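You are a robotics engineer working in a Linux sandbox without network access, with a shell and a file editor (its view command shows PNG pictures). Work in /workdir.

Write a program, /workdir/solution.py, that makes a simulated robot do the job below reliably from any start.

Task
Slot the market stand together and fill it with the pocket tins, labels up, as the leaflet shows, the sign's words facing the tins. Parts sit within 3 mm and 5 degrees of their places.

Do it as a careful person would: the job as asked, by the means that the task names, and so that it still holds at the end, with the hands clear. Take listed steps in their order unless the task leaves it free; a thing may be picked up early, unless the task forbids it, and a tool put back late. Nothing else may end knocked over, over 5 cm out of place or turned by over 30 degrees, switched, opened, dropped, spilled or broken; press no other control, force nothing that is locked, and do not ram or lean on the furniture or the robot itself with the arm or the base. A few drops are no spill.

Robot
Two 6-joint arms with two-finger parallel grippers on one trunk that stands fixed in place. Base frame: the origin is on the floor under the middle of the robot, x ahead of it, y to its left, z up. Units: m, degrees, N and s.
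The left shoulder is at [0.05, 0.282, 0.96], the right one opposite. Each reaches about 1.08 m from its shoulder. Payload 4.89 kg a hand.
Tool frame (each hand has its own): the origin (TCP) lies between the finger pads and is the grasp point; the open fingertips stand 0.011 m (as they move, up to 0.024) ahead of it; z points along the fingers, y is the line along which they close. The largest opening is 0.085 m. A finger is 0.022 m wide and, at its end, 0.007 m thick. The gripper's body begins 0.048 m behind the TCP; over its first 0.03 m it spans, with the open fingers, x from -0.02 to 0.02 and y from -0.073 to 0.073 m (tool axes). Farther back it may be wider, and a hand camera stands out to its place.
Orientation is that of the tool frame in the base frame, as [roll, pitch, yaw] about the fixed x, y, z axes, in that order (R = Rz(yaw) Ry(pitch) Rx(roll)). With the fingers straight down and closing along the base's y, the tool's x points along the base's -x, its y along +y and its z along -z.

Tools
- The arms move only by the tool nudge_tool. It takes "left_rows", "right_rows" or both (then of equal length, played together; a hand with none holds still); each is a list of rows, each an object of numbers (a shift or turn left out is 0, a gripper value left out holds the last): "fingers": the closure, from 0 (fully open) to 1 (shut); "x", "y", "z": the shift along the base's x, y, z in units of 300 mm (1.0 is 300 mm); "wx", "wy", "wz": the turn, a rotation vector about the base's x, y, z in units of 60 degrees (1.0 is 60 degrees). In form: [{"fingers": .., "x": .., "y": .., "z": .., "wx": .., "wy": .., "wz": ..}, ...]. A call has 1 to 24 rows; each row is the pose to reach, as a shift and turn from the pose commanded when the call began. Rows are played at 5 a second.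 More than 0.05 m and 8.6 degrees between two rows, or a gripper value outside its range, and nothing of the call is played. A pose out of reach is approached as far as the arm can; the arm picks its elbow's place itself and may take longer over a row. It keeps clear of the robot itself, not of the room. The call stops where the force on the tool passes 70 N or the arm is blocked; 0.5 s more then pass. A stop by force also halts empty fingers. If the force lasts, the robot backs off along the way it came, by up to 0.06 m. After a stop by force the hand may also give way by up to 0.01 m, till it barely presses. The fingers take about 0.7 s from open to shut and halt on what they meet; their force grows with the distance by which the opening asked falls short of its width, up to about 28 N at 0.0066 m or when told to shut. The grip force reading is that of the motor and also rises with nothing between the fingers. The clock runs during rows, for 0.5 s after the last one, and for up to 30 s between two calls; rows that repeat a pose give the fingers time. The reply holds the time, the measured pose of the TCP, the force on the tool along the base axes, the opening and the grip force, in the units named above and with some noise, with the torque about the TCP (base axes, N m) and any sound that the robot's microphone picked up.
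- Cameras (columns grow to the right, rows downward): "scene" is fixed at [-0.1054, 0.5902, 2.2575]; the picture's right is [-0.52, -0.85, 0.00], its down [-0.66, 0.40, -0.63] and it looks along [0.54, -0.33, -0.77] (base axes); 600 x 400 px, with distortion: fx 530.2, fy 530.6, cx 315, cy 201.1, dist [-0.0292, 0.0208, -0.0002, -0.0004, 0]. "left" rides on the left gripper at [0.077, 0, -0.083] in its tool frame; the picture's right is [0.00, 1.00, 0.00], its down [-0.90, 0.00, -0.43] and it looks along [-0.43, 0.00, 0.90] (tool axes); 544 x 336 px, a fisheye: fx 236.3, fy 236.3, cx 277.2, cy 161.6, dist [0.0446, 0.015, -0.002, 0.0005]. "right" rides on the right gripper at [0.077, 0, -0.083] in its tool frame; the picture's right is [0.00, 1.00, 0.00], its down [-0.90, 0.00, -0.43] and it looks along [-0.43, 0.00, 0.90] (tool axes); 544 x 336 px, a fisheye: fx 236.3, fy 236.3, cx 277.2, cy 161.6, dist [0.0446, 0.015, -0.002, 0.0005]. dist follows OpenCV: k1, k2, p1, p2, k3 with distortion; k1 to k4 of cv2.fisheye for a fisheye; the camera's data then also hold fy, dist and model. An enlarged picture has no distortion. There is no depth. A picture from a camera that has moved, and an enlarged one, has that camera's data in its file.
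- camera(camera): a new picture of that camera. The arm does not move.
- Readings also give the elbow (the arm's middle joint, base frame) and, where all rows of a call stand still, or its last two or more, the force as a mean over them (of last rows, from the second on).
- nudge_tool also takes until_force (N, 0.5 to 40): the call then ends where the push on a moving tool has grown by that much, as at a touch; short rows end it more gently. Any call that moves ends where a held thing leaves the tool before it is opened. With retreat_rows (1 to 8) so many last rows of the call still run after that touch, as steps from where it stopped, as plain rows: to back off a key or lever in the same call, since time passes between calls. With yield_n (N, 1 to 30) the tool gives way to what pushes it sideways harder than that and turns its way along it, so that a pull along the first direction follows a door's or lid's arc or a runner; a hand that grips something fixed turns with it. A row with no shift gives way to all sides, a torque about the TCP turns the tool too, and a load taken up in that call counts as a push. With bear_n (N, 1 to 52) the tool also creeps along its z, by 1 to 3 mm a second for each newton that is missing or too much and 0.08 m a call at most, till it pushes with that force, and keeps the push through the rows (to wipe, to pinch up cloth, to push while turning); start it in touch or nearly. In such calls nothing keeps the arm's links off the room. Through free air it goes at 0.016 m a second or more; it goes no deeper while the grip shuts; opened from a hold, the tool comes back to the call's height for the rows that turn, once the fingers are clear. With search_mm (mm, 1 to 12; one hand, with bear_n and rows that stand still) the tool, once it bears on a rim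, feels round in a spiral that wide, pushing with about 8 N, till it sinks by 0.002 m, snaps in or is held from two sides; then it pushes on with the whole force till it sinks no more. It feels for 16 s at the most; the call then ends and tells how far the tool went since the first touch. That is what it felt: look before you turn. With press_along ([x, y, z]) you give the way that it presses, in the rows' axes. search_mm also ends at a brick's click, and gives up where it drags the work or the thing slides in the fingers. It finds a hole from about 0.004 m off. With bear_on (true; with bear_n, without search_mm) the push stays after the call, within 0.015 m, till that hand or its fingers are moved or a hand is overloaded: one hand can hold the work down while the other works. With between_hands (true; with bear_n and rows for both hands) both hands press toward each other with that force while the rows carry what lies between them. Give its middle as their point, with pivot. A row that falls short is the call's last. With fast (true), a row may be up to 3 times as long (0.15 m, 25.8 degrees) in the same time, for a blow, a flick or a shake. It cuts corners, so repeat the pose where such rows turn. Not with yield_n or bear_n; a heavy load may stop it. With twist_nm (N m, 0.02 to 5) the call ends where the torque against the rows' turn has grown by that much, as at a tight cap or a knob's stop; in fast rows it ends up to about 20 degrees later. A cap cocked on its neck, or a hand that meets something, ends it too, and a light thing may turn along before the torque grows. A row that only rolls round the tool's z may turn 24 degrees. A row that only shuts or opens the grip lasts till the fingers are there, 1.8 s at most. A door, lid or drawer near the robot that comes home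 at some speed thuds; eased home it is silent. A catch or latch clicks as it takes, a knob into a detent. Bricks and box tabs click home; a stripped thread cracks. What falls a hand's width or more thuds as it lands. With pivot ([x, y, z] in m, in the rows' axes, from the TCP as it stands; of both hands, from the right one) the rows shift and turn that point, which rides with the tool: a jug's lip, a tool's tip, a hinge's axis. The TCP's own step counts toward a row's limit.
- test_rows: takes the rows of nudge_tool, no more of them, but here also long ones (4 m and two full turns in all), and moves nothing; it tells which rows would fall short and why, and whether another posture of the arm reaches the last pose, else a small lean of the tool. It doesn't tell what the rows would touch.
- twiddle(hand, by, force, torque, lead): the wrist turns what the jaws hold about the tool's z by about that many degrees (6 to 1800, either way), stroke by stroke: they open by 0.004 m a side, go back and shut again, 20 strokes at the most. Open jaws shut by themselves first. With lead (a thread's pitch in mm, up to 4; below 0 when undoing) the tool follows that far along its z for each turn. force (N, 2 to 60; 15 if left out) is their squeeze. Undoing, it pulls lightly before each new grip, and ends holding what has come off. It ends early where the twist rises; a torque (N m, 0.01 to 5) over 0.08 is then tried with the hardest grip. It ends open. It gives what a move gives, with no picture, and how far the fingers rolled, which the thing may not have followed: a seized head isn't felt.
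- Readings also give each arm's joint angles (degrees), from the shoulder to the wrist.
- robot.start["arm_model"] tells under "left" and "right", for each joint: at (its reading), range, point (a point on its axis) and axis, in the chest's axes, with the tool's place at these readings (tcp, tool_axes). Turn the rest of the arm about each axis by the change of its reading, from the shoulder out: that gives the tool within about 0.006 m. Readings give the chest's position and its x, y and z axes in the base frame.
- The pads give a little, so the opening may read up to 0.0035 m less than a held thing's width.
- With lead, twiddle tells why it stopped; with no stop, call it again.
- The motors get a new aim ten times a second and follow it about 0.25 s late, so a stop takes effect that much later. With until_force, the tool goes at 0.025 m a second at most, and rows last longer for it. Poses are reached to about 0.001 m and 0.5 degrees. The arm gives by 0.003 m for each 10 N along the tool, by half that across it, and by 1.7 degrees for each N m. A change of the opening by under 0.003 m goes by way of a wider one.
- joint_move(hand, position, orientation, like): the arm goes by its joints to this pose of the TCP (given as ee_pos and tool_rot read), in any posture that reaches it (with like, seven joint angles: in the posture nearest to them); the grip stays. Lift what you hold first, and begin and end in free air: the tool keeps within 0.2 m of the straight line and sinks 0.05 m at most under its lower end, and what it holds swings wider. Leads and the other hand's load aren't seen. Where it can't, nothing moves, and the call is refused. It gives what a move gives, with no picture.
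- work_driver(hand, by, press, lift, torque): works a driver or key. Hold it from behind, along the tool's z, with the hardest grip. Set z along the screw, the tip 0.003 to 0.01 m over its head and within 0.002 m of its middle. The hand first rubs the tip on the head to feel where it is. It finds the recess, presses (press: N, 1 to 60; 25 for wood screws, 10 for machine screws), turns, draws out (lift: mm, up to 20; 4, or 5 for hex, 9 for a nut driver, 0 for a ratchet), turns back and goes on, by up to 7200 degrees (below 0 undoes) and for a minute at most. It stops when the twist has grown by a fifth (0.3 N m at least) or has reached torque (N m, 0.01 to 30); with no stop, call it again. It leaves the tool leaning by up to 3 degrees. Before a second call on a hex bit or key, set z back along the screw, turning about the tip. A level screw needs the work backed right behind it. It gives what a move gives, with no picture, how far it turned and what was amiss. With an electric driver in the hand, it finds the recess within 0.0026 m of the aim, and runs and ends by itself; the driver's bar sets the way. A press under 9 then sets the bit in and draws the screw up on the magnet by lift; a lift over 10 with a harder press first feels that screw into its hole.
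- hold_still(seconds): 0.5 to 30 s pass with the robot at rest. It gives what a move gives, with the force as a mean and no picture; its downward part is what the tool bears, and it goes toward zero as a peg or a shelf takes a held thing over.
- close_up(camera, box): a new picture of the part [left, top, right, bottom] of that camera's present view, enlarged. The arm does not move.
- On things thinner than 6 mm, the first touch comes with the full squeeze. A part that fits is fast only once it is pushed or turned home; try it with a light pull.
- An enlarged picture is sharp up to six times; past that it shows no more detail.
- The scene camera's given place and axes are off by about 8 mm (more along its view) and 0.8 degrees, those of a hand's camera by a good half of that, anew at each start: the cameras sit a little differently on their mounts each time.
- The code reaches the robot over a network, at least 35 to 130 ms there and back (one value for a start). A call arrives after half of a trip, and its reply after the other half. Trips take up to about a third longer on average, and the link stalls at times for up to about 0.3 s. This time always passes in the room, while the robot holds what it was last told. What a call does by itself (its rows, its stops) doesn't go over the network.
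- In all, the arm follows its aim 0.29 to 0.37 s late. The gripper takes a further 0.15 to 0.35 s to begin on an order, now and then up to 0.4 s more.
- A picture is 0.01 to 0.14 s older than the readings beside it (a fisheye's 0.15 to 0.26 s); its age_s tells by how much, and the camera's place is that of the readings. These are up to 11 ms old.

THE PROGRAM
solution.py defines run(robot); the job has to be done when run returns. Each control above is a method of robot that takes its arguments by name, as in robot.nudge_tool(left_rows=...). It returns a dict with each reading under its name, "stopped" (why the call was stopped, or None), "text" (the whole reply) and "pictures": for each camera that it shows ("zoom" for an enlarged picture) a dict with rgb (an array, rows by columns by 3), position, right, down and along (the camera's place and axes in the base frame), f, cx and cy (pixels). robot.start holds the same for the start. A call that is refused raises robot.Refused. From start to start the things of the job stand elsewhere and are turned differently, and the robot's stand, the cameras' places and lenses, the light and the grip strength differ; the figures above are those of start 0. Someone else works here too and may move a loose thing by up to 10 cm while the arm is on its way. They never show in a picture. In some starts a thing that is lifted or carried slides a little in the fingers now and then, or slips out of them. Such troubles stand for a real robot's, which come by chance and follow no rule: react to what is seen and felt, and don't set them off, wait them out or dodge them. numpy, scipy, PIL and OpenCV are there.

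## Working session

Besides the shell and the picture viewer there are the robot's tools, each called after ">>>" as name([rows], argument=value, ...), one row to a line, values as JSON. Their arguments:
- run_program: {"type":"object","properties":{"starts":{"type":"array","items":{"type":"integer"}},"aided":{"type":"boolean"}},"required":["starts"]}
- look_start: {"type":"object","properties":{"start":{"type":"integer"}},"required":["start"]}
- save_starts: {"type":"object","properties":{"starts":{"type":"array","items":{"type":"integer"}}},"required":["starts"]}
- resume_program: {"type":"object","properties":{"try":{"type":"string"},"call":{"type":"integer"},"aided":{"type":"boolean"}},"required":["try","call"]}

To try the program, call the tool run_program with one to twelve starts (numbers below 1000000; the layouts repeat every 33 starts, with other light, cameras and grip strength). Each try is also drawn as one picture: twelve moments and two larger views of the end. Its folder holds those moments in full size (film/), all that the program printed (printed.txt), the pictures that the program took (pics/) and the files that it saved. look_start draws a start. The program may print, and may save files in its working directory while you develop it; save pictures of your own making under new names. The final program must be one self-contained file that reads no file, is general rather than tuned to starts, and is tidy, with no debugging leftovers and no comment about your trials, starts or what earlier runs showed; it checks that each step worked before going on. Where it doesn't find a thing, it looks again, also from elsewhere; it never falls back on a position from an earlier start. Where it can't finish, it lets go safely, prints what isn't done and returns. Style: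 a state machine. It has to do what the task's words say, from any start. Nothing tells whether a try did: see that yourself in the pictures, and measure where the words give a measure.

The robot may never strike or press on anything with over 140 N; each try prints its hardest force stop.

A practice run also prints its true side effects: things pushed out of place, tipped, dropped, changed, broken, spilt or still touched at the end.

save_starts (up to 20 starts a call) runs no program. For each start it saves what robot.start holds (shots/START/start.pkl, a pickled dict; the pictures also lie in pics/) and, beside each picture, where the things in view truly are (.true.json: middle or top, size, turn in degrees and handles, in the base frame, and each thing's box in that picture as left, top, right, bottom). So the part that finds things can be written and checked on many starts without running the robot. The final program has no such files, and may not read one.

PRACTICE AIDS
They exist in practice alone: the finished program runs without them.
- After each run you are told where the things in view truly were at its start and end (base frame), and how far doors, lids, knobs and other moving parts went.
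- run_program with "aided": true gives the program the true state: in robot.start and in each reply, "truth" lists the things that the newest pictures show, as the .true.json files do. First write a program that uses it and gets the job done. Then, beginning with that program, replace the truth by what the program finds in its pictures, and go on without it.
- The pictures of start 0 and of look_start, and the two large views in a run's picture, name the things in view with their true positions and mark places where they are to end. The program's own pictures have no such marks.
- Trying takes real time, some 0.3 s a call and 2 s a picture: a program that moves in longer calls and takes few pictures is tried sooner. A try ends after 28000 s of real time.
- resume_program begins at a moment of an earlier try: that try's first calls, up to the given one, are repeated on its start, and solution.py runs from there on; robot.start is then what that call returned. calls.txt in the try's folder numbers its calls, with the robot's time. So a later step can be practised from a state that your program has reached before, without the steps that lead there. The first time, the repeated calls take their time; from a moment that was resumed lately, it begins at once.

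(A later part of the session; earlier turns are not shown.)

View /workdir/pics/z.png

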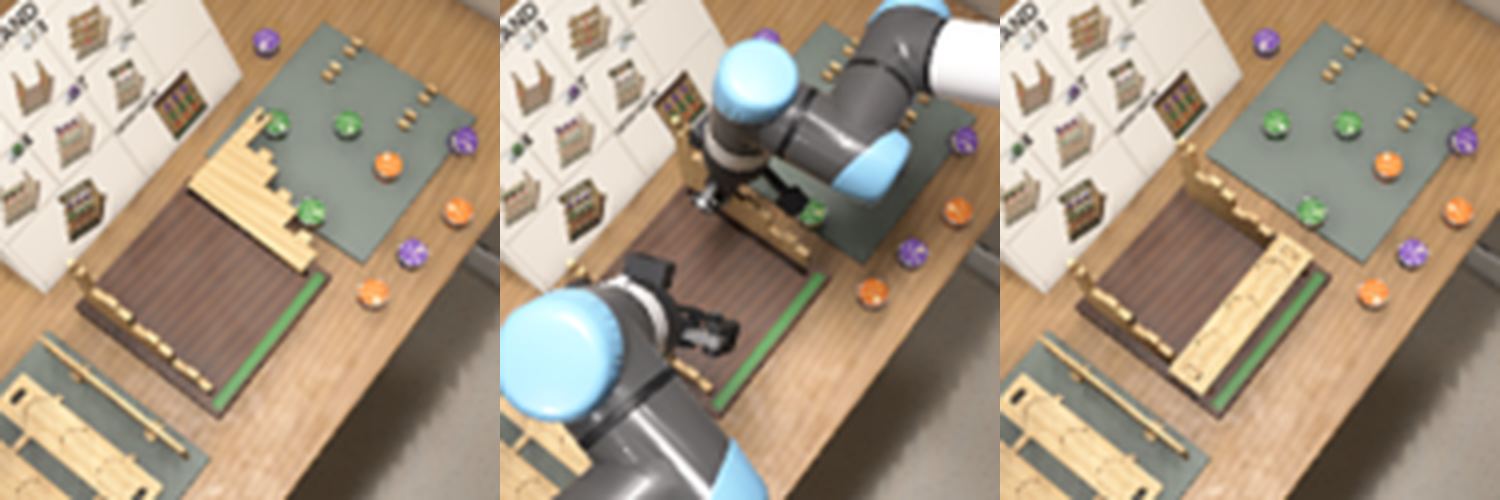

